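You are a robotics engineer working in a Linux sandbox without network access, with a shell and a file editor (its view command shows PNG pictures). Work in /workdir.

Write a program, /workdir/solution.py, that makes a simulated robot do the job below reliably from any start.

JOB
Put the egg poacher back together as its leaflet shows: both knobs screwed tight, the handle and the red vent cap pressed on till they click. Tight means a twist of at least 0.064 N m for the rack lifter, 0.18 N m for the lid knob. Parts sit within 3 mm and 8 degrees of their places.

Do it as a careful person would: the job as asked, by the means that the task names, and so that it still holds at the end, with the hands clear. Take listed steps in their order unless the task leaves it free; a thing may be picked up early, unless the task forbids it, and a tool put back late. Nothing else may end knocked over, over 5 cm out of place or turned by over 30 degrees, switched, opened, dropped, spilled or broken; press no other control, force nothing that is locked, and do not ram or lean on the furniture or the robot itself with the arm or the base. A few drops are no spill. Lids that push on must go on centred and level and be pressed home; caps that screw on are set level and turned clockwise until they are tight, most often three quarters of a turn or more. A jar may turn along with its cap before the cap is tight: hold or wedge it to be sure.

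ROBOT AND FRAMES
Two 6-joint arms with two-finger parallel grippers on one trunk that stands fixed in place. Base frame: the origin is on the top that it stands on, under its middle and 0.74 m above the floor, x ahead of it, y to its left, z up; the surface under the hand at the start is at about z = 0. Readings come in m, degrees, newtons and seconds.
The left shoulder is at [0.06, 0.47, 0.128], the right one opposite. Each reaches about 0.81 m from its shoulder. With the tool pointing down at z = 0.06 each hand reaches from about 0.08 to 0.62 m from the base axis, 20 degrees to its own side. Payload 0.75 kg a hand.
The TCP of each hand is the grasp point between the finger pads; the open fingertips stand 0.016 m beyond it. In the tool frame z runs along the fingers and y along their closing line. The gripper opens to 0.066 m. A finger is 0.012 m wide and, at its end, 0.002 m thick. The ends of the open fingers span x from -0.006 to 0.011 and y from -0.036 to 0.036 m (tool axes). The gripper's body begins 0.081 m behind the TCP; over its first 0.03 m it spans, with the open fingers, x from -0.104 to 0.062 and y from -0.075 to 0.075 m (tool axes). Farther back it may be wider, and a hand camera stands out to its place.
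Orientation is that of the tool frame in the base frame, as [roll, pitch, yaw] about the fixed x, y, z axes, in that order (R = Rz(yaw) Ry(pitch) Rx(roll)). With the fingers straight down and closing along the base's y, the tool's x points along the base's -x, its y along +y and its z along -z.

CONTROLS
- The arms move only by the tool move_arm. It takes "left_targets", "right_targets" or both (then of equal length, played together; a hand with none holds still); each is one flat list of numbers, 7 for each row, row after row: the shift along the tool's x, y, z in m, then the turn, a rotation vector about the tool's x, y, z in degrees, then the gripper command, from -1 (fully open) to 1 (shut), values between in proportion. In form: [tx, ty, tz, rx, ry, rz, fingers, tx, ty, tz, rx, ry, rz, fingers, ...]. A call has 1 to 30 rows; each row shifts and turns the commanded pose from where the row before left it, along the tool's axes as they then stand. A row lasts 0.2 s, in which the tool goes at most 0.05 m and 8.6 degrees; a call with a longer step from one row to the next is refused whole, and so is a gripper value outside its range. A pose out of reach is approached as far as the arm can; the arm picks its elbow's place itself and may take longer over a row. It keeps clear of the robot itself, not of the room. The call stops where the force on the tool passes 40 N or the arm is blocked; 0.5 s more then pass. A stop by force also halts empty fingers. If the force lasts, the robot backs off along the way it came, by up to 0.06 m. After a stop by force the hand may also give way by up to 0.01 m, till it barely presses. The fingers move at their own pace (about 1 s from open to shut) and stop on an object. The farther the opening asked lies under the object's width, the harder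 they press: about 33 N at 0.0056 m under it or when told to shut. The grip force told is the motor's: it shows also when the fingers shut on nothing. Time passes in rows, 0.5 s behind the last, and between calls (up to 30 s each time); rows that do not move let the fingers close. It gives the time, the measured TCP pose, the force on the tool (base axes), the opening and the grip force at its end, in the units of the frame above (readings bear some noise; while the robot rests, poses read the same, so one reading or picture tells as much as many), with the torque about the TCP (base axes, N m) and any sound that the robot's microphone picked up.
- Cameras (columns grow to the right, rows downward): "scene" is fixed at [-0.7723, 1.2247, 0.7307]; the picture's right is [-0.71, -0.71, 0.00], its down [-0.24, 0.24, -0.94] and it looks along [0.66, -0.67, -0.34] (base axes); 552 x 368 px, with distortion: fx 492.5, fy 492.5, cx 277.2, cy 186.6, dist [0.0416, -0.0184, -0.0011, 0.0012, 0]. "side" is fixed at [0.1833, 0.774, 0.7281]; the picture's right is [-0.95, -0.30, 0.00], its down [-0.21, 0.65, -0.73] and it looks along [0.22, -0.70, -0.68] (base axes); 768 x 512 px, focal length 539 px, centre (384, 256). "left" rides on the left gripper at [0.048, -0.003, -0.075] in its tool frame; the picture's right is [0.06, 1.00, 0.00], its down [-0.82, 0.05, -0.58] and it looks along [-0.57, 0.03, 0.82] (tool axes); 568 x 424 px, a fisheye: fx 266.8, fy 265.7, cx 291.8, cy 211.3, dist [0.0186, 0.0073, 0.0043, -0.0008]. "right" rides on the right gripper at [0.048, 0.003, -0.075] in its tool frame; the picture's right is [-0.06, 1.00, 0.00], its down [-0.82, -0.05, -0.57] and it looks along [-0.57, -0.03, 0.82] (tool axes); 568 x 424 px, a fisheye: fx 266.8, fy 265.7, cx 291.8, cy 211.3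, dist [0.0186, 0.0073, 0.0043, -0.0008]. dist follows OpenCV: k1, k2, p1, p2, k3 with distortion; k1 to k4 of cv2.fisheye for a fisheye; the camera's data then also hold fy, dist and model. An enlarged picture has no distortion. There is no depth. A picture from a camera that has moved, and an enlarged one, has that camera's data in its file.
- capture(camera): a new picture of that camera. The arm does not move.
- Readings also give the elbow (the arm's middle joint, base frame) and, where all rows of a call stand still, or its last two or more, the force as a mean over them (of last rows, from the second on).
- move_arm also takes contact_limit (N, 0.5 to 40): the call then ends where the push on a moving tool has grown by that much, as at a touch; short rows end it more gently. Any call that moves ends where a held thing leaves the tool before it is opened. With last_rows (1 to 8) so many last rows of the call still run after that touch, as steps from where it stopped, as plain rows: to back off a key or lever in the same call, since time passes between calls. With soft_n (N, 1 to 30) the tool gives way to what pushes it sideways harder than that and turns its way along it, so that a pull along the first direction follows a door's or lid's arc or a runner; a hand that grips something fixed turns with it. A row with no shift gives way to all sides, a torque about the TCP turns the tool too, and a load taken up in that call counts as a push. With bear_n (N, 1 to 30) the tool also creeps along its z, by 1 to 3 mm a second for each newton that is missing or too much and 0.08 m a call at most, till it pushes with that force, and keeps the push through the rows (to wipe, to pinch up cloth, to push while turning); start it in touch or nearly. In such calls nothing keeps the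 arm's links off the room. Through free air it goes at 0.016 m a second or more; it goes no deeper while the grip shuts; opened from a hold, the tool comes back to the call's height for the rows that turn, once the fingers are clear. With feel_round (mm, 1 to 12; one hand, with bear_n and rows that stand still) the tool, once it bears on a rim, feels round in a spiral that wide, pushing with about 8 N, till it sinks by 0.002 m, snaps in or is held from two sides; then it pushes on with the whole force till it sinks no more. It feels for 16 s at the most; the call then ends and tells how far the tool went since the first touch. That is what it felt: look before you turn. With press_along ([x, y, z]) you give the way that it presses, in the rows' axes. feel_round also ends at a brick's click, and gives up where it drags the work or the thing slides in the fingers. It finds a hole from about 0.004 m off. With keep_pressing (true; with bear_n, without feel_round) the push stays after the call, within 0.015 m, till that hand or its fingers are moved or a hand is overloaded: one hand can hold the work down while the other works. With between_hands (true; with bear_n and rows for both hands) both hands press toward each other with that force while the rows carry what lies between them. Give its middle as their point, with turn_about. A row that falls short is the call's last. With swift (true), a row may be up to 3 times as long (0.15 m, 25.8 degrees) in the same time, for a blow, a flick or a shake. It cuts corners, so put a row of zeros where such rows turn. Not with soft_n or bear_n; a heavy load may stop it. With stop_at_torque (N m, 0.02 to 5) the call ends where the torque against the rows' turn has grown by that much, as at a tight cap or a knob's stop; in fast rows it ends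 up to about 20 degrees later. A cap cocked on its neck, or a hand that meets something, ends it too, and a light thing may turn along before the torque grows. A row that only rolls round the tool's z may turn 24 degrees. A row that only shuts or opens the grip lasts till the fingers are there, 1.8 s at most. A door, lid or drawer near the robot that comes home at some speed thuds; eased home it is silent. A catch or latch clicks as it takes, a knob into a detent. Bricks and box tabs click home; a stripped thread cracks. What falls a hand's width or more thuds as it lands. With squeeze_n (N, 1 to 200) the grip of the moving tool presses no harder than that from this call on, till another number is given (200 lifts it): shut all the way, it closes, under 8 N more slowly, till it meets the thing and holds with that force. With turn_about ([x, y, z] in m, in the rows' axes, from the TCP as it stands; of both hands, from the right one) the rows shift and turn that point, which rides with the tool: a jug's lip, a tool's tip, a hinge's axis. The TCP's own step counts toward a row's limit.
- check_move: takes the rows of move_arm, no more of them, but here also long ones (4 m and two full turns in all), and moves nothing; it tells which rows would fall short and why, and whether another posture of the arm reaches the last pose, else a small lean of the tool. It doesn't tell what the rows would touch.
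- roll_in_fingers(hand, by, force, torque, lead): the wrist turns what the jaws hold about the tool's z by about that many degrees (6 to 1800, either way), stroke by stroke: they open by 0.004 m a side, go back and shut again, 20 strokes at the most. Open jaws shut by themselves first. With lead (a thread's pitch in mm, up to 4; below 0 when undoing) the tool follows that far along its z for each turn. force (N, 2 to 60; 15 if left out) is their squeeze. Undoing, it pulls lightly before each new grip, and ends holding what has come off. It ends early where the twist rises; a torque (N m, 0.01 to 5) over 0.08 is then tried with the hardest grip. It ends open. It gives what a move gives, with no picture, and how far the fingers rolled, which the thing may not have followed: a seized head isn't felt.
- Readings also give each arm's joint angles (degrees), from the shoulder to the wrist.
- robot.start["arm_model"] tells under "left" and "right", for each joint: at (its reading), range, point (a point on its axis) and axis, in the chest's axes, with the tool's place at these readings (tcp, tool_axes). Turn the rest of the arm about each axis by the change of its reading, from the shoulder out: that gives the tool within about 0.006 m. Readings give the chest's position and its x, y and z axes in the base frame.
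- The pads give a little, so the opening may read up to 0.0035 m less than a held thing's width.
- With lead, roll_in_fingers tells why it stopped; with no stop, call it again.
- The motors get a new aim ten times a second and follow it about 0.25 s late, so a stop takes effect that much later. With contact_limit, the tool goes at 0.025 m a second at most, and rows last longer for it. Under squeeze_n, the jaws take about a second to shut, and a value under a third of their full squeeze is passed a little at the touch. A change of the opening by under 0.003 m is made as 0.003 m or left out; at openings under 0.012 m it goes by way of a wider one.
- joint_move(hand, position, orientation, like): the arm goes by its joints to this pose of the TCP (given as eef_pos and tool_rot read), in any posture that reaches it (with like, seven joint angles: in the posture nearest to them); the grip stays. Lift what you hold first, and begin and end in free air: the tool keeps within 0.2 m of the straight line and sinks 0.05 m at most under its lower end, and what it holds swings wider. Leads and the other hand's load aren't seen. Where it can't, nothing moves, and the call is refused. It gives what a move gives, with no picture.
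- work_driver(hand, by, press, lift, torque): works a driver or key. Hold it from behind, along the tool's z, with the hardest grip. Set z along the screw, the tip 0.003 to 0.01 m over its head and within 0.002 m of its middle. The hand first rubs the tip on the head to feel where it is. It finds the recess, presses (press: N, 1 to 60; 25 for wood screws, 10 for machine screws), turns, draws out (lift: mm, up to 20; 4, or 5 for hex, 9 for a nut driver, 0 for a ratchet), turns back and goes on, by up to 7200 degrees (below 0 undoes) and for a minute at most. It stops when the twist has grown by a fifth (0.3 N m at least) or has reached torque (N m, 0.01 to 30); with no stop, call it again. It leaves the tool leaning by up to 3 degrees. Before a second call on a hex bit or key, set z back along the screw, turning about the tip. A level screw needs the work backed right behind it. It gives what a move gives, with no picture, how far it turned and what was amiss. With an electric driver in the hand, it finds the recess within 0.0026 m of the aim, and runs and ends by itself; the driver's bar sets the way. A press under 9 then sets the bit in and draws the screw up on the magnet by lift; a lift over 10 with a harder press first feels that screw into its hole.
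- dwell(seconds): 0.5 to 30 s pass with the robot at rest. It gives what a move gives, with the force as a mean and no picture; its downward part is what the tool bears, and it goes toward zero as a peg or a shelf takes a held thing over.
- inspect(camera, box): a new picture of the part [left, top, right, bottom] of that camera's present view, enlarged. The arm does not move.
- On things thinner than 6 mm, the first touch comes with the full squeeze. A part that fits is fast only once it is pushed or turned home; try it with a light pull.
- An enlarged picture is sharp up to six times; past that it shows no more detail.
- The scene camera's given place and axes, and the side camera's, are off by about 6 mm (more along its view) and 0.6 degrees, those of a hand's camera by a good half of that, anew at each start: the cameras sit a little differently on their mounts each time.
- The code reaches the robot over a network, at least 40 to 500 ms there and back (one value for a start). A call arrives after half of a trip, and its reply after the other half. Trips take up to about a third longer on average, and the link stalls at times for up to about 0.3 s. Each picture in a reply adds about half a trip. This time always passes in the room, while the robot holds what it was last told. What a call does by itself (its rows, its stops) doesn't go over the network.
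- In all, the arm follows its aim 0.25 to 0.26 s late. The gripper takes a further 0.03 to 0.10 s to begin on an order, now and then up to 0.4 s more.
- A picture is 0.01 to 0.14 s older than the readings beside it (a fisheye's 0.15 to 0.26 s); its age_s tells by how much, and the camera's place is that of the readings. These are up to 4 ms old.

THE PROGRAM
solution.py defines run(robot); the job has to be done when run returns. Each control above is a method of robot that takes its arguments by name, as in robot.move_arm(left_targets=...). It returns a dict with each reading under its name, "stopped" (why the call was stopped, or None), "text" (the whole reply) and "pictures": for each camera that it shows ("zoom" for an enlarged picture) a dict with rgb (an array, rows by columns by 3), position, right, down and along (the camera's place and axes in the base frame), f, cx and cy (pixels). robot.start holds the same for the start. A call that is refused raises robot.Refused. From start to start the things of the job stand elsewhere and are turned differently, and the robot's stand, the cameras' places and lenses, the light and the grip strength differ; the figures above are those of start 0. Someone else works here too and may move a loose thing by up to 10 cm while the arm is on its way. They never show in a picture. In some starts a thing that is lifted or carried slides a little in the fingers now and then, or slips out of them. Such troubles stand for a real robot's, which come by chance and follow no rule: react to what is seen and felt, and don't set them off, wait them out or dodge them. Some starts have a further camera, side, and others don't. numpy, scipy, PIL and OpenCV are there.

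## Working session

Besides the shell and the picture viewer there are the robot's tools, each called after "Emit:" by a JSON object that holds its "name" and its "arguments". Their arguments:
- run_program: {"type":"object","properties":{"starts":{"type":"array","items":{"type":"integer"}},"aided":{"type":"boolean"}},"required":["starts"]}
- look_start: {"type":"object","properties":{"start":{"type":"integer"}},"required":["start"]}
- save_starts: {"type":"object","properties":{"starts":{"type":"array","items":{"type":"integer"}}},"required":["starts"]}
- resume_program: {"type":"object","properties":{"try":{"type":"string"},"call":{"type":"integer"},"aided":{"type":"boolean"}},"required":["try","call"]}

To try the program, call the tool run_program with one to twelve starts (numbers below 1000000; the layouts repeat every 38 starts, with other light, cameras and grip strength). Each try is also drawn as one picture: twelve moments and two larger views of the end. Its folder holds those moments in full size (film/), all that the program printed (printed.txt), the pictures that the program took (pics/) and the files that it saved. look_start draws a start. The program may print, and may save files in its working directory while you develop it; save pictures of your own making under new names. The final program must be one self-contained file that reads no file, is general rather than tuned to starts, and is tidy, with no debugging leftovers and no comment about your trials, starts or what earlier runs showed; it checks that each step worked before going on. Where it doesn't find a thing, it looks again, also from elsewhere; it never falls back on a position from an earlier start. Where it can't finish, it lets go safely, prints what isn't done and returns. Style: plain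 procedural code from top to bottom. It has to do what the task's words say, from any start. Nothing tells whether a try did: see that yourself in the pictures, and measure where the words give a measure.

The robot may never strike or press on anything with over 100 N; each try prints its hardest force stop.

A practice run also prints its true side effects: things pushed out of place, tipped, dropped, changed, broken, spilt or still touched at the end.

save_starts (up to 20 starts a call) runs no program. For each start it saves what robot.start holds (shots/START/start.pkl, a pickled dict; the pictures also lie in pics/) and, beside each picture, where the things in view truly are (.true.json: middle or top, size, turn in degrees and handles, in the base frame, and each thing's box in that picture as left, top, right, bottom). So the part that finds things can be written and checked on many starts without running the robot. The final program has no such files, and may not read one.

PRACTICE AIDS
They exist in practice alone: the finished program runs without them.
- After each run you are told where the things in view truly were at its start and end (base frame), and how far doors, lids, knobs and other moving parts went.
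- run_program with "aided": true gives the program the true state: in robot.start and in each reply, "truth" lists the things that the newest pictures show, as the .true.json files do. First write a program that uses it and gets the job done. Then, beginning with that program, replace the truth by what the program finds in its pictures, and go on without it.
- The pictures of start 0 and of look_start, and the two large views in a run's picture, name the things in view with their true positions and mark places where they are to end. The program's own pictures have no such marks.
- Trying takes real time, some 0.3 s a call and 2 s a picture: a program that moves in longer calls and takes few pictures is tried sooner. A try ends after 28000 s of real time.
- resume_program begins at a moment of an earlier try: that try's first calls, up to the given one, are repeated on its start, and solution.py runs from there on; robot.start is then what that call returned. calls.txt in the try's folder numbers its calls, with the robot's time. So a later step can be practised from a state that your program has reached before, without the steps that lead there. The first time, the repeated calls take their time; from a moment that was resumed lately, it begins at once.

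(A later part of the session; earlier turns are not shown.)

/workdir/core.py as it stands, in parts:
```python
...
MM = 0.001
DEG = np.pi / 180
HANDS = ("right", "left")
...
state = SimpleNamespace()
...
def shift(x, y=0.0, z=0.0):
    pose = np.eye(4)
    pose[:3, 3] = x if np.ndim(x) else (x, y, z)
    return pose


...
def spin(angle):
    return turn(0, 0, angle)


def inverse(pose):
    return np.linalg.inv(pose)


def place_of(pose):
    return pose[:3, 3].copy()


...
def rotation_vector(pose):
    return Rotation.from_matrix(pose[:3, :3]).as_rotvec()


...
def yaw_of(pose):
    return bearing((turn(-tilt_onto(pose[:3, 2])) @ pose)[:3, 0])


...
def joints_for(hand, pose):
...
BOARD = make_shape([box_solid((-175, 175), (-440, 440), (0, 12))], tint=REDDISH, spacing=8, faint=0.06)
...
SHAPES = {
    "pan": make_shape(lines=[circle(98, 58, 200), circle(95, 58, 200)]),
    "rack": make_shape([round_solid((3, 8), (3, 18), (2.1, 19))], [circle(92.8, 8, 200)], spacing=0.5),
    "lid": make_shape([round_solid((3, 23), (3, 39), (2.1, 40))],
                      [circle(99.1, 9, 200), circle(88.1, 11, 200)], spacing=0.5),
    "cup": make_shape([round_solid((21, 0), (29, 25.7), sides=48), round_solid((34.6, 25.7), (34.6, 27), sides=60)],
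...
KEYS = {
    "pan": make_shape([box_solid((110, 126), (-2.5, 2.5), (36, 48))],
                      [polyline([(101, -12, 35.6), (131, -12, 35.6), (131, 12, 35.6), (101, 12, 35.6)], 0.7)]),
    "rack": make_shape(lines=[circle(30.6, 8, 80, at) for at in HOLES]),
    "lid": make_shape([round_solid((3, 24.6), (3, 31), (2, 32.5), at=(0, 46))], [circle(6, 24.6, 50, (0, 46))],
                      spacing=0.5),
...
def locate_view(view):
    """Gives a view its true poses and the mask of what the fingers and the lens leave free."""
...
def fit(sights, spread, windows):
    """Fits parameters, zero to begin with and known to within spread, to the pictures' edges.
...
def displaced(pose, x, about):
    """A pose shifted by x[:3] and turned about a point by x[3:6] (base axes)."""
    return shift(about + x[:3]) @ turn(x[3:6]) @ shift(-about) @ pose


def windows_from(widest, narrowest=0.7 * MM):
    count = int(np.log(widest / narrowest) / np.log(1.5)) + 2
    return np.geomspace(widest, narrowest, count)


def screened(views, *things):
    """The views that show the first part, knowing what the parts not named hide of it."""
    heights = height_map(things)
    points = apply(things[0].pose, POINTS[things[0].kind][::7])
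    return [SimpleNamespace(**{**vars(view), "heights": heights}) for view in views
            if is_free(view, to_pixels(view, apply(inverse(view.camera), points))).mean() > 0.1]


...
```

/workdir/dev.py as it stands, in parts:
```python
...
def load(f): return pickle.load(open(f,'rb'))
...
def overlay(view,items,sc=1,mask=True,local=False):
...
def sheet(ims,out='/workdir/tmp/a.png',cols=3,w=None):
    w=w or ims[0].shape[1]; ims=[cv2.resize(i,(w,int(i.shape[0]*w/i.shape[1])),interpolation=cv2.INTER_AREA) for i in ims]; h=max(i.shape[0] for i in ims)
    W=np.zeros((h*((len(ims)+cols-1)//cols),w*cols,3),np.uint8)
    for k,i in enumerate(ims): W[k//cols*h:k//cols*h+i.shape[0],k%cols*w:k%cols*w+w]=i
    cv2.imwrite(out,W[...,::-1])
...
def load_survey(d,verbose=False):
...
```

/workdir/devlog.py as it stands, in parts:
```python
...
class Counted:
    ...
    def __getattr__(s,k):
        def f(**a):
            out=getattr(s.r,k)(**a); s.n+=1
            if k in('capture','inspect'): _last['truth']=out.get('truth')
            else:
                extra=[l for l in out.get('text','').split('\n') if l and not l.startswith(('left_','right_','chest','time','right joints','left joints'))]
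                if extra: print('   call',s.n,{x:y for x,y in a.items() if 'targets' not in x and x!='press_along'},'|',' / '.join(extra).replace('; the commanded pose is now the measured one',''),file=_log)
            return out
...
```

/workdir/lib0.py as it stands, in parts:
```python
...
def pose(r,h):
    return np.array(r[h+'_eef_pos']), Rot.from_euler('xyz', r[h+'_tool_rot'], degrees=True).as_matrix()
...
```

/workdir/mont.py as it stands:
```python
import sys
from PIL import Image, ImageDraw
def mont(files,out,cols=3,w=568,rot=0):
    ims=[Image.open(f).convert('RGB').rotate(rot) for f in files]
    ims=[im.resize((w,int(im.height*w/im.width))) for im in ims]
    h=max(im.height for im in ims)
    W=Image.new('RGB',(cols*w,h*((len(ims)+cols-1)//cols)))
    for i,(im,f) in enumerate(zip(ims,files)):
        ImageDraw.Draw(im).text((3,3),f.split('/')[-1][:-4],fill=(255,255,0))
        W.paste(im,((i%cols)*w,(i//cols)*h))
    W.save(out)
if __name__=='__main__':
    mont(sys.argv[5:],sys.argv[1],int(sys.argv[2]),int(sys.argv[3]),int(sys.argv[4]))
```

```bash
cd /workdir; cat runs/024_start0/log.txt | cut -c1-220 | head -90; ls -la --time-style=full-iso runs/024_start0/log.txt runs/024_start27/log.txt runs/024_start0/001* runs/024_start27/001*
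```

```text
[0] === STEP 0 finding the parts
[54] calibration 0.65 {'right': [0.5, -0.6, 0.6, -0.7, -0.2, 0.1], 'left': [-0.9, -0.1, -0.1, 0.8, 1.1, -2.4]} [343.  -17.8   0. ] tilt[0. 0.] yaw0.5
[54] found pan [398.2 -18.2  11.2] tilt[-0.4 -0.3] yaw-88.5
[54] found lid [401.9 218.   11.2] tilt[0.  0.1] yaw1.0
[54] found rack [ 270.5 -286.2   11.8] tilt[0.3 0.1] yaw0.1
[54] found cup [226.8  78.1  10.2] tilt[-0.  -0.1] yaw25.4
[54] found cup [224.8 239.3  10.3] tilt[-0.3 -0.1] yaw-55.6
[54] found cup [228.1 -25.9   9.7] tilt[ 0.3 -0. ] yaw-5.6
[54] found cup [247.  401.   11.4] tilt[ 0.  -0.1] yaw-6.7
[54] found cap [358.2 368.8  10.9] tilt[-0.  0.] yaw-0.6
[54] found handle [ 482.9 -255.     9.5] tilt[0.1 0. ] yaw93.9
[54] found guard [ 80.2 126.2   0.7] tilt[ 0.1 -0.1] yaw0.0
[54] found lifter [ 165.9 -164.3    2. ] tilt[ 0. -0.] yaw1.4
[54] found knob [ 426.7 -213.2   11. ] tilt[0. 0.] yaw-1.6
[71] CHECKPOINT 1 call 32
[71]     real 41s
[71] === STEP 1 the rack
[78] #2 exam pan 0.67 key 0.36 [-1.8 -1.6  2.8] -> [396.4 -19.8  14. ] tilt[-0.2  0. ] yaw-88.6 0s
[88] #4 exam rack 0.57 key 0.43 [1.6 0.5 2.8] -> [ 272.  -285.7   14.6] tilt[0.  0.1] yaw2.1 0s
[88] PICK rack right cost 0.8 w0.006 [ 273.1 -284.6   40.5] tilt[ 7.4 -6.8] yaw47.1v => [397.5 -18.5  68. ] tilt[ 7.1 -6.9] yaw46.4v
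[93] #5 refit rack 0.82 [ 3.   1.5 -2.3] -> [ 275.1 -284.2   12.3] tilt[0.  0.9] yaw0.3
[104]   sink True 7 calls, lacks [ 0.2 -0.1 -1.2] F [-0.9, 0.8, 13.2]
[107] #6 held rack 0.62 [-0.8 -0.1 -0.2] [ 0.1 -0.9  0.1] w 0.0048
[111] #7 held rack 0.75 [ 0.6 -0.   0. ] [-0.  -0.3  0.3] w 0.0048
[117]   sink True 3 calls, lacks [-0.2  0.3 -0.2] F [3.6, 4.9, 3.2]
[123]   sink False 5 calls, lacks [ -1.9   0.4 -15.5] F [-4.1, -9.1, 18.9]
[130] #8 held rack 0.57 [-1.1 -0.   0.4] [-0.2  8.5  0.6] w 0.0048
[141]   sink True 8 calls, lacks [-0.2  0.5  1.7] F [-6.2, -8.6, -1.9]
[150]   sink True 8 calls, lacks [-0.8 -1.1 -1.1] F [1.3, 1.9, 11.2]
[157] #9 refit rack 0.70 [-1.7  0.5  1.1] -> [394.7 -19.2  43.2] tilt[-0.1  1.3] yaw1.2
[158] CHECKPOINT 2 call 110
[158]     real 43s
[158] === STEP 2 the handle
[165] #11 exam pan 0.74 key 0.55 [ 0.5 -3.8 -0.1] -> [396.9 -23.6  14. ] tilt[-0.1  0.3] yaw-90.5 0s
[165] DRAG [-14.5  -3.3   0. ]
[170] #12 refit pan 0.39 [ 0.7 -1.5  0.8] -> [397.6 -25.1  14.7] tilt[-0.   0.2] yaw-90.5
[170] TROUBLE the pan is no longer where it was [302.1 -40.8 121.5] tilt[0.3 0. ] yaw103.0v F[7.5, 13.3, 0.4] T[0.16, -0.05, -0.07] w0.0656 
[180] #15 exam pan 0.61 key 0.54 [-1.   1.2 -1.9] -> [396.6 -23.9  12.9] tilt[0.1 0. ] yaw-89.6 0s
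[180] DRAG [-22.    2.6   0. ]
[184] #16 refit pan 0.46 [-0.3 -0.8  0.4] -> [396.3 -24.6  13.2] tilt[ 0.2 -0.1] yaw-89.6
[194]   sink True 6 calls, lacks [-0.   0.2 -0.5] F [5.3, 9.8, 2.8]
[210] #18 exam pan 0.75 key 0.54 [-3.7  2.6 -1. ] -> [371.6 -19.8  12.2] tilt[-0.   0.1] yaw-88.0 0s
[220] #20 exam handle 0.72 key 0.72 [0.8 5.4 4. ] -> [ 483.8 -249.6   13.6] tilt[ 0.8 -6. ] yaw-85.7 0s
[220] PICK handle right cost 5.7 w0.024 [ 477.1 -189.6   33.8] tilt[ 0.8 -6. ] yaw94.3v => [ 375.7 -137.8   68.2] tilt[-0.   0.1] yaw92.0v
[227] #21 refit handle 0.78 [ 1.4  1.4 -2.5] -> [ 485.1 -248.2   11.1] tilt[ 0.6 -6. ] yaw-85.6
[238]   sink True 8 calls, lacks [ 0.4 -0.5 -1.1] F [-12.7, -7.8, 8.4]
[242] #22 held handle 0.82 [-0.9 -0.6 -1.8] [-0.7  1.7 -0. ] w 0.0235
[248] #23 held handle 0.81 [ 0.9  0.1 -0.5] [-0.7 -0.1 -0. ] w 0.0235
[256]   sink True 5 calls, lacks [-0.5  0.3 -0.7] F [2.6, 2.2, 3.3]
[266]   sink False 6 calls, lacks [-1.  -1.2 -7.2] F [2.9, 3.2, 25.5]
[273] #24 held handle 0.89 [-0.1  0.4 -1.1] [ 0.3 -0.6  0. ] w 0.023
[282]   sink True 5 calls, lacks [-0.2  1.3  2.1] F [-6.5, -5.8, -0.5]
[289]   sink False 4 calls, lacks [-1.1 -1.4 -8. ] F [-1.2, -4.0, 16.9]
[294] #25 held handle 0.88 [ 0.6  0.  -0.7] [-0.2 -0.9 -0. ] w 0.023
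[303]   sink True 5 calls, lacks [ 0.5 -0.2 -0.1] F [3.4, 1.3, 3.9]
[311]   sink False 4 calls, lacks [-0.8 -1.1 -8.2] F [-0.5, 1.1, 20.1]
[315] TROUBLE the handle did not go onto the pan [ 375.4 -138.4   90.8] tilt[-0.7 -0.5] yaw91.7v F[-0.3, -2.0, -6.7] T[0.35, -0.19, -0.01] w0.023 
   call 275 {} | stops so far: 1, the hardest at 40 N / stopped in row 2 (right hand): the force on the tool passed its limit at 40 N (the readings are from after the stop)
[334]   sink False 13 calls, lacks [-1.6 -1.4 -1.3] F [0.6, -0.1, 4.6]
   call 276 {} | stops so far: 1, the hardest at 40 N
   call 277 {} | stops so far: 1, the hardest at 40 N
   call 278 {} | stops so far: 1, the hardest at 40 N
   call 279 {} | stops so far: 1, the hardest at 40 N
   call 280 {} | stops so far: 1, the hardest at 40 N
   call 281 {} | stops so far: 1, the hardest at 40 N
   call 283 {} | stops so far: 1, the hardest at 40 N
[347] #28 exam handle 0.79 key 0.43 [-5.3  5.6 11.3] -> [ 241.1 -263.5   23.9] tilt[-60.9 -62.3] yaw42.6v 0s
[347] MAKE WAY handle True
   call 285 {} | stops so far: 1, the hardest at 40 N
   call 286 {} | stops so far: 1, the hardest at 40 N
   call 288 {} | stops so far: 1, the hardest at 40 N
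[355] #30 exam lifter 0.36 key None [0. 0. 0.] -> [ 165.9 -164.3    2. ] tilt[ 0. -0.] yaw1.4 0s
   call 290 {} | stops so far: 1, the hardest at 40 N
   call 292 {} | stops so far: 1, the hardest at 40 N
   call 294 {} | stops so far: 1, the hardest at 40 N
   call 295 {} | stops so far: 1, the hardest at 40 N
[371] #33 SEEK lifter [(1.13, [414.0, -236.0, 12.0]), (1.01, [178.0, -167.0, 11.0]), (0.92, [231.0, -65.0, 12.0])]
   call 297 {} | stops so far: 1, the hardest at 40 N
   call 298 {} | stops so far: 1, the hardest at 40 N
   call 299 {} | stops so far: 1, the hardest at 40 N
   call 300 {} | stops so far: 1, the hardest at 40 N
   call 302 {} | stops so far: 1, the hardest at 40 N
[381] #35 exam lifter 0.16 key None [0. 0. 0.] -> [ 413.9 -235.9   12.3] tilt[ 0. -0.] yaw-0.0 0s
   call 304 {} | stops so far: 1, the hardest at 40 N
   call 305 {} | stops so far: 1, the hardest at 40 N
   call 307 {} | stops so far: 1, the hardest at 40 N
[389] #37 exam lifter 0.72 key None [-4.   2.2  4.5] -> [ 174.2 -164.9   15.9] tilt[-0.  0.] yaw1.8 0s
[389] PICK lifter right cost 0.0 w0.021 [ 175.  -161.5   42.9] tilt[-0.  0.] yaw76.8v => [ 201.8 -162.    39. ] tilt[0. 0.] yaw60.0v
   call 309 {} | stops so far: 1, the hardest at 40 N
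   call 310 {} | stops so far: 1, the hardest at 40 N
-rw-r--r-- 1 agent agent 101321 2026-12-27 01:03:05.842749115 +0000 runs/024_start0/001_exam_pan.jpg
-rw-r--r-- 1 agent agent  18892 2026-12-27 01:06:51.744615143 +0000 runs/024_start0/log.txt
-rw-r--r-- 1 agent agent  93229 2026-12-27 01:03:06.304701716 +0000 runs/024_start27/001_exam_pan.jpg
-rw-r--r-- 1 agent agent  24084 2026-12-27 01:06:30.116235371 +0000 runs/024_start27/log.txt
```

```bash
cd /workdir; sed -i "s/'time','right joints'/'time','stops so far','right joints'/" devlog.py; python3 mont.py tmp/a.png 4 400 0 runs/024_start27/0{14,15,17,18,31,57}_*.jpg runs/024_start0/0{01,04,06,08,12,20,22,25,26,30}_*.jpg; grep -v "stops so far: 1, the hardest at 4. N$" runs/024_start0/log.txt | tail -n +50 | cut -c1-200
```

```text
[266]   sink False 6 calls, lacks [-1.  -1.2 -7.2] F [2.9, 3.2, 25.5]
[273] #24 held handle 0.89 [-0.1  0.4 -1.1] [ 0.3 -0.6  0. ] w 0.023
[282]   sink True 5 calls, lacks [-0.2  1.3  2.1] F [-6.5, -5.8, -0.5]
[289]   sink False 4 calls, lacks [-1.1 -1.4 -8. ] F [-1.2, -4.0, 16.9]
[294] #25 held handle 0.88 [ 0.6  0.  -0.7] [-0.2 -0.9 -0. ] w 0.023
[303]   sink True 5 calls, lacks [ 0.5 -0.2 -0.1] F [3.4, 1.3, 3.9]
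[311]   sink False 4 calls, lacks [-0.8 -1.1 -8.2] F [-0.5, 1.1, 20.1]
[315] TROUBLE the handle did not go onto the pan [ 375.4 -138.4   90.8] tilt[-0.7 -0.5] yaw91.7v F[-0.3, -2.0, -6.7] T[0.35, -0.19, -0.01] w0.023 
   call 275 {} | stops so far: 1, the hardest at 40 N / stopped in row 2 (right hand): the force on the tool passed its limit at 40 N (the readings are from after the stop)
[334]   sink False 13 calls, lacks [-1.6 -1.4 -1.3] F [0.6, -0.1, 4.6]
[347] #28 exam handle 0.79 key 0.43 [-5.3  5.6 11.3] -> [ 241.1 -263.5   23.9] tilt[-60.9 -62.3] yaw42.6v 0s
[347] MAKE WAY handle True
[355] #30 exam lifter 0.36 key None [0. 0. 0.] -> [ 165.9 -164.3    2. ] tilt[ 0. -0.] yaw1.4 0s
[371] #33 SEEK lifter [(1.13, [414.0, -236.0, 12.0]), (1.01, [178.0, -167.0, 11.0]), (0.92, [231.0, -65.0, 12.0])]
[381] #35 exam lifter 0.16 key None [0. 0. 0.] -> [ 413.9 -235.9   12.3] tilt[ 0. -0.] yaw-0.0 0s
[389] #37 exam lifter 0.72 key None [-4.   2.2  4.5] -> [ 174.2 -164.9   15.9] tilt[-0.  0.] yaw1.8 0s
[389] PICK lifter right cost 0.0 w0.021 [ 175.  -161.5   42.9] tilt[-0.  0.] yaw76.8v => [ 201.8 -162.    39. ] tilt[0. 0.] yaw60.0v
[393] #38 refit lifter 0.79 [ 1.8  2.8 -0.6] -> [ 175.9 -162.2   15.3] tilt[-0.1  0. ] yaw76.4
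[402]   sink True 6 calls, lacks [ 0.3  0.1 -0.6] F [-0.3, -0.5, 4.4]
[406] #39 held lifter 0.85 [-0.5  0.  -0.1] [-0.4  0.3 -0.1] w 0.0194
[408] #40 held lifter 0.73 [-0. -0. -0.] [-0.2  0.1 -0. ] w 0.0194
[419]   sink False 10 calls, lacks [-1.1 -1.2 -2.8] F [1.0, -2.7, 30.3]
[436] #42 exam handle 0.79 key 0.34 [0.3 0.2 0. ] -> [ 241.4 -263.3   23.9] tilt[-61.5 -62.9] yaw43.1v 0s
[436] MAKE WAY handle True
[444] #44 exam lifter 0.65 key None [ 0.5 -2.7  1.3] -> [ 197.8 -171.7   16.5] tilt[0. 0.] yaw59.4 0s
[444] PICK lifter right cost 0.0 w0.021 [ 199.6 -168.7   43.5] tilt[0. 0.] yaw59.4v => [ 201.8 -162.    39. ] tilt[0. 0.] yaw60.0v
[448] #45 refit lifter 0.76 [-2.5  2.4 -0.8] -> [ 195.3 -169.3   15.7] tilt[-0.  0.] yaw59.1
[458]   sink True 6 calls, lacks [ 0.2  1.1 -0.5] F [-0.6, -0.3, 3.3]
[462] #46 held lifter 0.77 [-0.9  0.  -0.2] [-0.4  0.5 -0. ] w 0.0194
[462] #47 held lifter 0.86 [-0.  -0.1  0. ] [-0.3  0.1 -0. ] w 0.0194
[473]   sink False 10 calls, lacks [-0.8 -1.2 -2.6] F [-0.7, -2.4, 30.6]
[489] #49 exam handle 0.81 key 0.35 [-0.9 -0.7 -0.5] -> [ 240.5 -264.    23.5] tilt[-61.7 -63.2] yaw42.9v 0s
[489] MAKE WAY handle True
[497] #51 exam lifter 0.63 key None [ 0.9 -2.6  1.5] -> [ 199.9 -171.2   16.3] tilt[0. 0.] yaw58.9 0s
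[497] PICK lifter right cost 0.0 w0.021 [ 201.7 -168.2   43.3] tilt[0. 0.] yaw58.9v => [ 201.8 -162.    39. ] tilt[0. 0.] yaw60.0v
[502] #52 refit lifter 0.77 [-3.3  2.6 -0.6] -> [ 196.6 -168.5   15.8] tilt[-0.  0.] yaw58.7
[511]   sink True 6 calls, lacks [ 0.4 -0.5 -1.1] F [1.0, 1.0, 5.1]
[515] #53 held lifter 0.81 [-0.5  0.  -0.1] [-0.4  0.7 -0.1] w 0.0194
[517] #54 held lifter 0.75 [-0.1 -0.1  0.1] [-0.2  0.1 -0. ] w 0.0194
[527]   sink False 10 calls, lacks [-1.1 -2.  -2.5] F [0.6, -2.4, 28.3]
[543] #56 exam handle 0.74 key 0.6 [ 7.8 -6.2 -7.9] -> [ 248.2 -270.2   15.5] tilt[-5.7 -5.3] yaw-134.8 0s
[543] PICK handle right cost 0.5 w0.024 [ 289.1 -225.4   35.1] tilt[-5.7 -5.3] yaw45.2v => [ 375.7 -137.8   68.2] tilt[-0.   0.1] yaw92.0v
[548] #57 refit handle 0.76 [-1.7  0.8 -1.7] -> [ 246.5 -269.5   13.8] tilt[-5.8 -5.2] yaw-134.9
[557]   sink True 6 calls, lacks [-0.2  0.4 -0.7] F [-0.9, -0.2, 3.4]
[561] #58 held handle 0.91 [ 0.3 -0.3 -0.8] [-1.1 -1.8 -0.9] w 0.0236
[566] #59 held handle 0.80 [-0.  -0.   0.5] [-0.5  0.6  0. ] w 0.0236
[573]   sink True 4 calls, lacks [ 0.2 -0.7 -0.4] F [-0.5, -0.6, 3.4]
[591]   sink False 15 calls, lacks [-1.  -0.7 -2.2] F [-0.6, -0.8, 31.2]
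Traceback (most recent call last):
  File "solution.py", line 1773, in run
    try: _run(robot)
         ~~~~^^^^^^^
  File "solution.py", line 1649, in run
    step()
    ~~~~^^
  File "solution.py", line 1767, in step
    t=time.time(); log('=== STEP',k,steps[k][0]); f(); checkpoint(k+1); log(f'    real {time.time()-t:.0f}s')
                                                  ~^^
  File "solution.py", line 1630, in install_handle
    install("handle")
    ~~~~~~~^^^^^^^^^^
  File "solution.py", line 1443, in install
    persist(f"fitting the {kind}", fit_part, thing or the(kind), seats)
    ~~~~~~~^^^^^^^^^^^^^^^^^^^^^^^^^^^^^^^^^^^^^^^^^^^^^^^^^^^^^^^^^^^^
  File "solution.py", line 1430, in persist
    if attempt(*arguments):
       ~~~~~~~^^^^^^^^^^^^
  File "solution.py", line 1415, in fit_part
    press_home(way.hand)
    ~~~~~~~~~~^^^^^^^^^^
  File "solution.py", line 1387, in press_home
    send(hand, [np.eye(4)] * 10, bear_n=force, press_along=[float(x) for x in -tool(hand)[2, :3]])
    ~~~~^^^^^^^^^^^^^^^^^^^^^^^^^^^^^^^^^^^^^^^^^^^^^^^^^^^^^^^^^^^^^^^^^^^^^^^^^^^^^^^^^^^^^^^^^^
  File "solution.py", line 166, in send
    return play(hand, [(step, state.arm[hand].grip) for step in steps], **options)
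  File "solution.py", line 154, in play
    state.reply = state.robot.move_arm(**{hand + "_targets": flat}, **options)
                  ~~~~~~~~~~~~~~~~~~~~^^^^^^^^^^^^^^^^^^^^^^^^^^^^^^^^^^^^^^^^
  File "solution.py", line 1746, in f
    out=getattr(s.r,k)(**a); s.n+=1
Refused: 32 is not a number from 1 to 30
```

View /workdir/tmp/a.png

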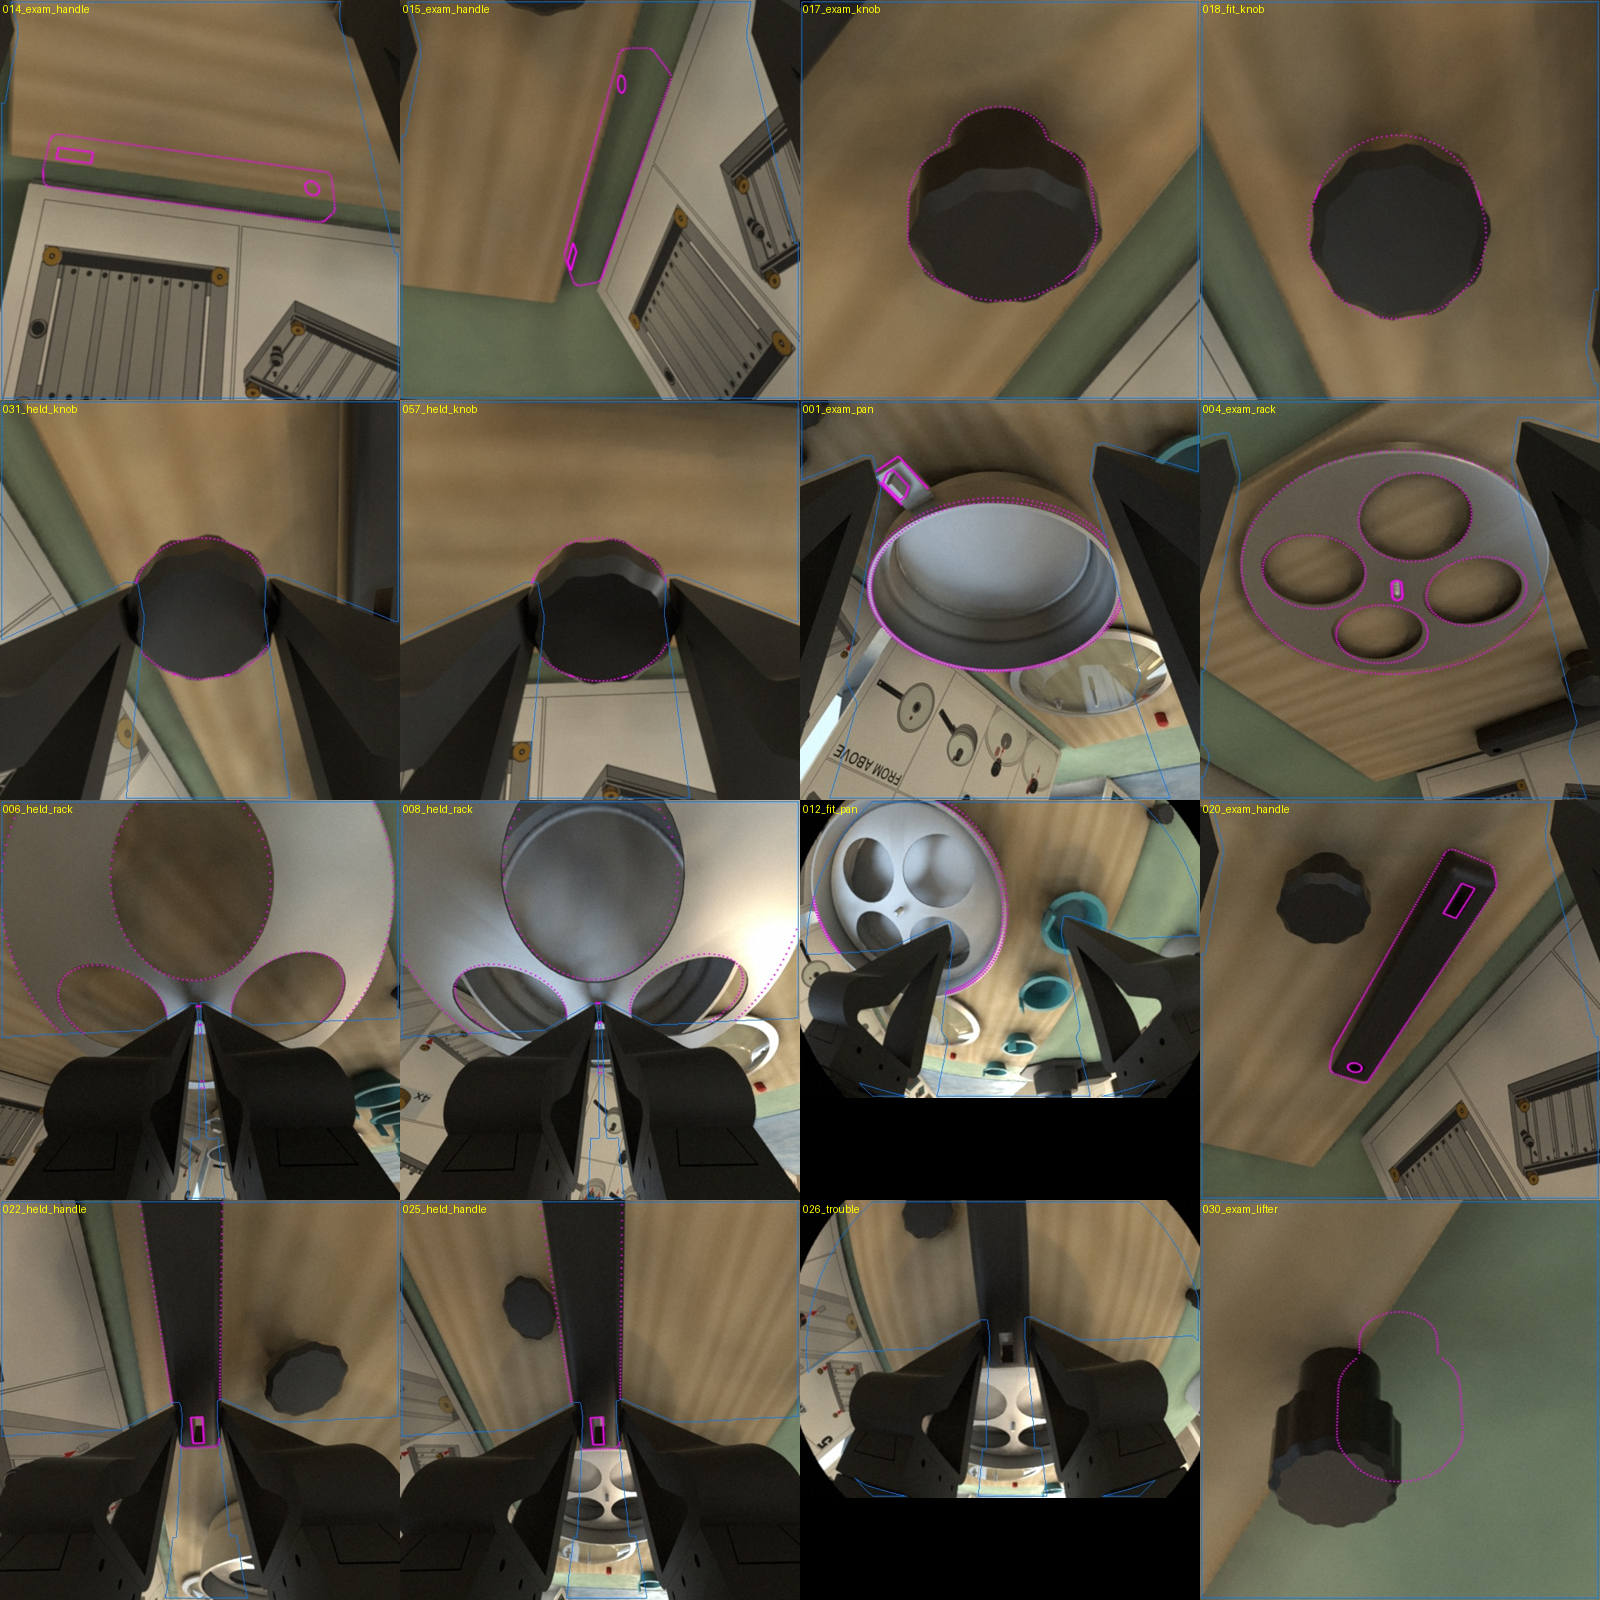

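```bash
cd /workdir; cat >> dev.py <<'EOF'
def unslim(d):
    d=dict(d)
    if d['rgb'].ndim<3: d['rgb']=cv2.imdecode(d['rgb'],1)
    v=SimpleNamespace(**{**d,'heights':None}); v.image=cv2.GaussianBlur(np.sqrt(v.rgb.astype(np.float32) + 8), (0, 0), 0.7); return v
def load_kept(f):
    """a pkl written by devlog.keep -> (thing, views, record)"""
    D=load(glob.glob('/workdir/runs/'+f)[0]); vars(state).update(D['state'])
    state.arm={h:SimpleNamespace(offsets=a[0],mount=a[1],read_mount=a[2],grip=-1) for h,a in D['arm'].items()}
    return (state.things[D['index']] if D['index'] is not None else None),[locate_view(unslim(v)) for v in D['views']],D
EOF
cat > tmp/c1.py <<'EOF'
from dev import *
load_survey('runs/011_start0',True)
_,V,D=load_kept('024_start0/000_survey.pkl')
for h in HANDS: a=state.arm[h]; print('  ',h,a.offsets/DEG,(place_of(a.mount)-place_of(a.read_mount))/MM,rotation_vector(a.mount@inverse(a.read_mount))/DEG)
sheet([overlay(v,[(BOARD,state.board)]) for v in V],cols=4,w=480)
EOF
./py tmp/c1.py
```

```text
runs/011_start0 [0.93 0.87] 0.65 [343.42 -18.11   0.  ] 0.69
   right [ 0.46 -0.38  0.34 -0.7  -0.17 -0.2 ] [ 5.63  0.19 -1.11] [ 0.12  0.27 -0.  ]
   left [-0.99  0.11 -0.37  0.8   1.09 -2.84] [ 2.9  -0.71  0.64] [-0.47 -0.   -0.05]
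   right [ 0.47 -0.56  0.62 -0.68 -0.23  0.06] [ 5.75  0.19 -1.07] [ 0.12  0.2  -0.  ]
   left [-0.9  -0.09 -0.1   0.76  1.06 -2.45] [ 2.94 -0.6   0.62] [-0.42 -0.   -0.06]
```

View /workdir/tmp/a.png

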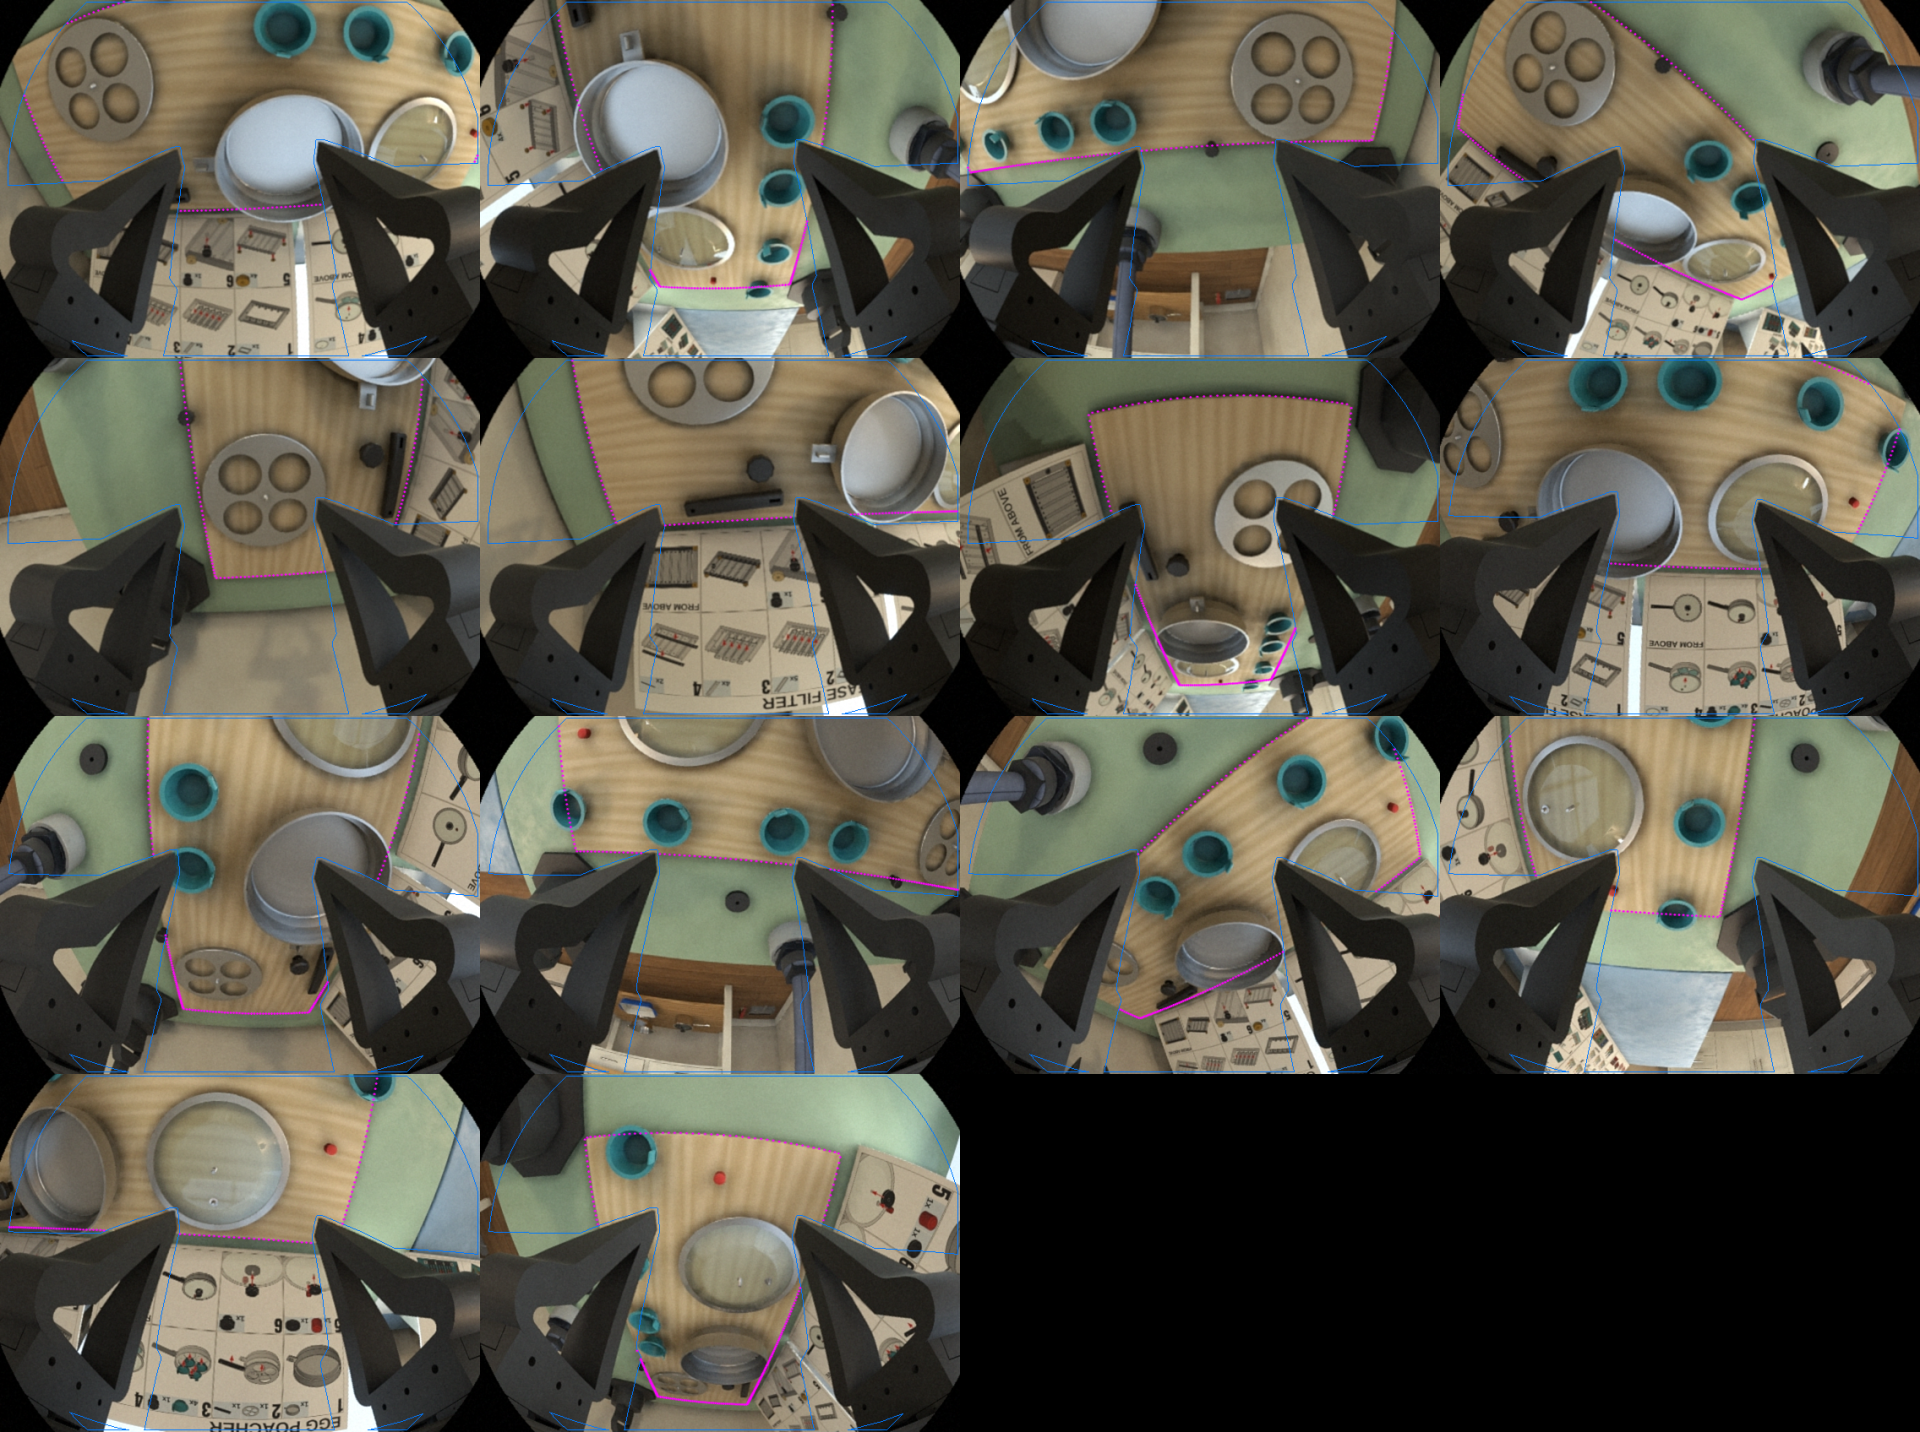

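```bash
cd /workdir; cat > tmp/c2.py <<'EOF'
from dev import *
run=sys.argv[1]
_,V,D=load_kept(run+'/000_survey.pkl')
arms0={h:(state.arm[h].offsets.copy(),state.arm[h].mount.copy()) for h in HANDS}
th,_,D2=load_kept(run+'/002_exam_pan.pkl')
things=[t for t in state.things if t.kind in('pan','rack','lid','cup')]
for t in things: t.pose=shift(t.pose[0,3],t.pose[1,3],0.012 if t.pose[2,3]>.006 else 0)@spin(yaw_of(t.pose))
X=[locate_view(unslim(v)) for f in ('002_exam_pan','004_exam_rack','005_fit_rack') for v in load(f'runs/{run}/{f}.pkl')['views']]
# free per-view correction, things fixed
def layers(v):
    out=[(v,BOARD,state.board)]
    for t in things:
        for s in screened([v],t):
            out.append((s,SHAPES[t.kind],t.pose))
            if t.kind=='rack': out.append((s,KEYS['rack'],t.pose))
    return out
for v in V+X:
    L=layers(v); about=place_of(v.camera)
    x,sh=fit(lambda x:[(s,shape,inverse(displaced(v.camera,x,about))@p) for s,shape,p in L],[5*MM]*3+[1.5*DEG]*3,windows_from(8*MM,1*MM))
    read=v.read_camera@inverse(state.arm[v.hand].read_mount)
    print(v.hand[0],'zoom' if v.dist is None else 'wide',np.round(joints_for(v.hand,read)/DEG),f'{sh:.2f}',(x[:3]/MM).round(1),(x[3:]/DEG).round(2))
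print(D['truth'] and [(t['name'],t['centre']) for t in D['truth']][:3])
EOF
./py tmp/c2.py 024_start0; ./py tmp/c2.py 024_start27
```

```text
r wide [59. 33. 49. -0. 98. 59.] 0.73 [-5.8  0.3  1.3] [ 0.05 -0.74  0.32]
r wide [ 59.  33.  50.   0.  97. -31.] 0.67 [-5.2  0.9 -1.6] [ 0.16 -0.76  0.  ]
r wide [  56.   16.   69.    0.   96. -124.] 0.80 [-4.5 -0.3  0.6] [ 0.36 -0.7  -0.07]
r wide [73. 13. 75. -0. 93. 27.] 0.73 [-5.7  1.3 -0.4] [ 0.24 -0.65  0.69]
r wide [ 55.   6.  81.   1.  93. 145.] 0.83 [-5.8 -1.1 -0.7] [ 0.24 -0.72  0.67]
r wide [33. 17. 69.  0. 94. 34.] 0.73 [-5.7 -3.8 -0.7] [ 0.13 -0.82  0.34]
r wide [ 13.   5.  86.   0.  90. -78.] 0.57 [-4.  -5.7 -1.3] [ 0.4  -0.44 -0.15]
l wide [-59.  33.  50.   1.  97. -59.] 0.74 [4.4 3.9 3.5] [-0.39  0.68 -0.7 ]
l wide [-59.  34.  49.   0.  97.  30.] 0.77 [ 0.9 -1.8  0.7] [0.1  0.11 0.41]
l wide [-56.  16.  69.   0.  96. 124.] 0.78 [ 0.8 -1.2  1. ] [0.03 0.06 0.  ]
l wide [-73.  12.  75.   0.  93. -27.] 0.74 [1.8 1.6 3.2] [-0.34  0.54 -0.74]
l wide [ -55.    6.   81.   -0.   93. -145.] 0.84 [0.1 2.5 4.2] [-0.71  0.28 -1.06]
l wide [-33.  17.  68.  -1.  95. -33.] 0.88 [0.2 1.3 0.8] [-0.2   0.03 -0.18]
l wide [-13.   5.  86.  -0.  90.  77.] 0.74 [0.6 0.  1.9] [0.13 0.14 0.04]
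r zoom [50. 20. 78.  0. 82. -9.] 0.80 [-4.3 -3.3 -2.2] [ 0.21 -0.97  0.46]
r zoom [ 69.  51.  30.   0. 100.  84.] 0.83 [-5.4 -1.8 -5.1] [ 0.06 -0.95  0.98]
r zoom [  9.  -6. 113.   1.  73. -96.] 0.72 [-3.9 -5.5 -1.1] [ 0.32 -0.58  0.09]
r zoom [ 73.  -3. 111.  -0.  73. 103.] 0.70 [-5.5 -1.5 -2. ] [ 0.23 -0.81  0.6 ]
r zoom [ 40.  -2. 121.   3.  51.  -8.] 0.80 [-7.6 -1.6 -1.1] [-0.07 -1.1  -0.33]
[('poacher pan', [0.405, -0.031, 0.041]), ('poacher rack', [0.278, -0.282, 0.022]), ('poaching cup', [0.252, 0.402, 0.034])]
r wide [59. 35. 49. -0. 97. 59.] 0.74 [2.9 0.9 0.7] [-0.05  0.54 -0.13]
r wide [ 59.  33.  50.  -0.  96. -31.] 0.62 [0.7 1.1 0.9] [-0.05  0.17 -0.13]
r wide [  56.   14.   68.   -0.   97. -124.] 0.68 [-0.1  0.1  0.9] [ 0.12 -0.04 -0.15]
r wide [73. 13. 75. -0. 93. 27.] 0.71 [0.6 2.  2.2] [-0.05  0.27 -0.1 ]
r wide [ 55.   5.  81.   0.  93. 145.] 0.89 [ 0.1  1.4 -0.2] [-0.15  0.01  0.08]
r wide [33. 17. 69.  0. 94. 34.] 0.75 [1.3 0.1 0.9] [-0.02  0.21 -0.1 ]
r wide [ 12.   5.  87.   0.  89. -78.] 0.54 [-6.   0.6  0.6] [-0.05 -1.2   0.07]
l wide [-60.  33.  51.   1.  96. -59.] 0.90 [ 2.  -0.9  1.8] [0.04 0.31 0.02]
l wide [-59.  34.  49.  -0.  97.  30.] 0.82 [ 0.3 -1.6  1.3] [ 0.28 -0.05 -0.01]
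l wide [-56.  16.  68.  -0.  97. 124.] 0.83 [-1.2 -1.   2.1] [ 0.17 -0.27 -0.06]
l wide [-73.  12.  75.   1.  93. -27.] 0.81 [ 0.6 -1.4  0.6] [0.19 0.18 0.02]
l wide [ -55.    6.   81.   -1.   93. -145.] 0.81 [-2.2  1.5  1. ] [-0.25 -0.33 -0.07]
l wide [-33.  17.  68.  -1.  94. -34.] 0.84 [-2.3 -0.8  1.6] [ 0.09 -0.35  0.53]
l wide [-13.   5.  87.  -0.  89.  78.] 0.65 [-4.4 -0.2  0.7] [ 0.06 -0.56  0.06]
r zoom [53. 26. 70. -0. 84. -8.] 0.72 [ 0.8  0.4 -0.2] [-0.09  0.18 -0.14]
r zoom [70. 47. 37.  0. 95. 69.] 0.66 [ 1.8 -0.2  0.5] [0.03 0.4  0.07]
r zoom [ 16.  -4. 112.   1.  72. -89.] 0.75 [ 1.3 -0.7 -0.4] [0.03 0.14 0.06]
r zoom [ 77.  -3. 111.  -1.  71.  91.] 0.75 [ 0.5  1.3 -0.2] [-0.21  0.26 -0.07]
r zoom [ 47.  -3. 125.  -0.  37.   2.] 0.79 [-0.8  0.   0.5] [-0.05 -0.08 -0.04]
[('poacher pan', [0.405, -0.001, 0.041]), ('poacher rack', [0.275, -0.25, 0.022]), ('poaching cup', [0.138, 0.323, 0.022])]
```

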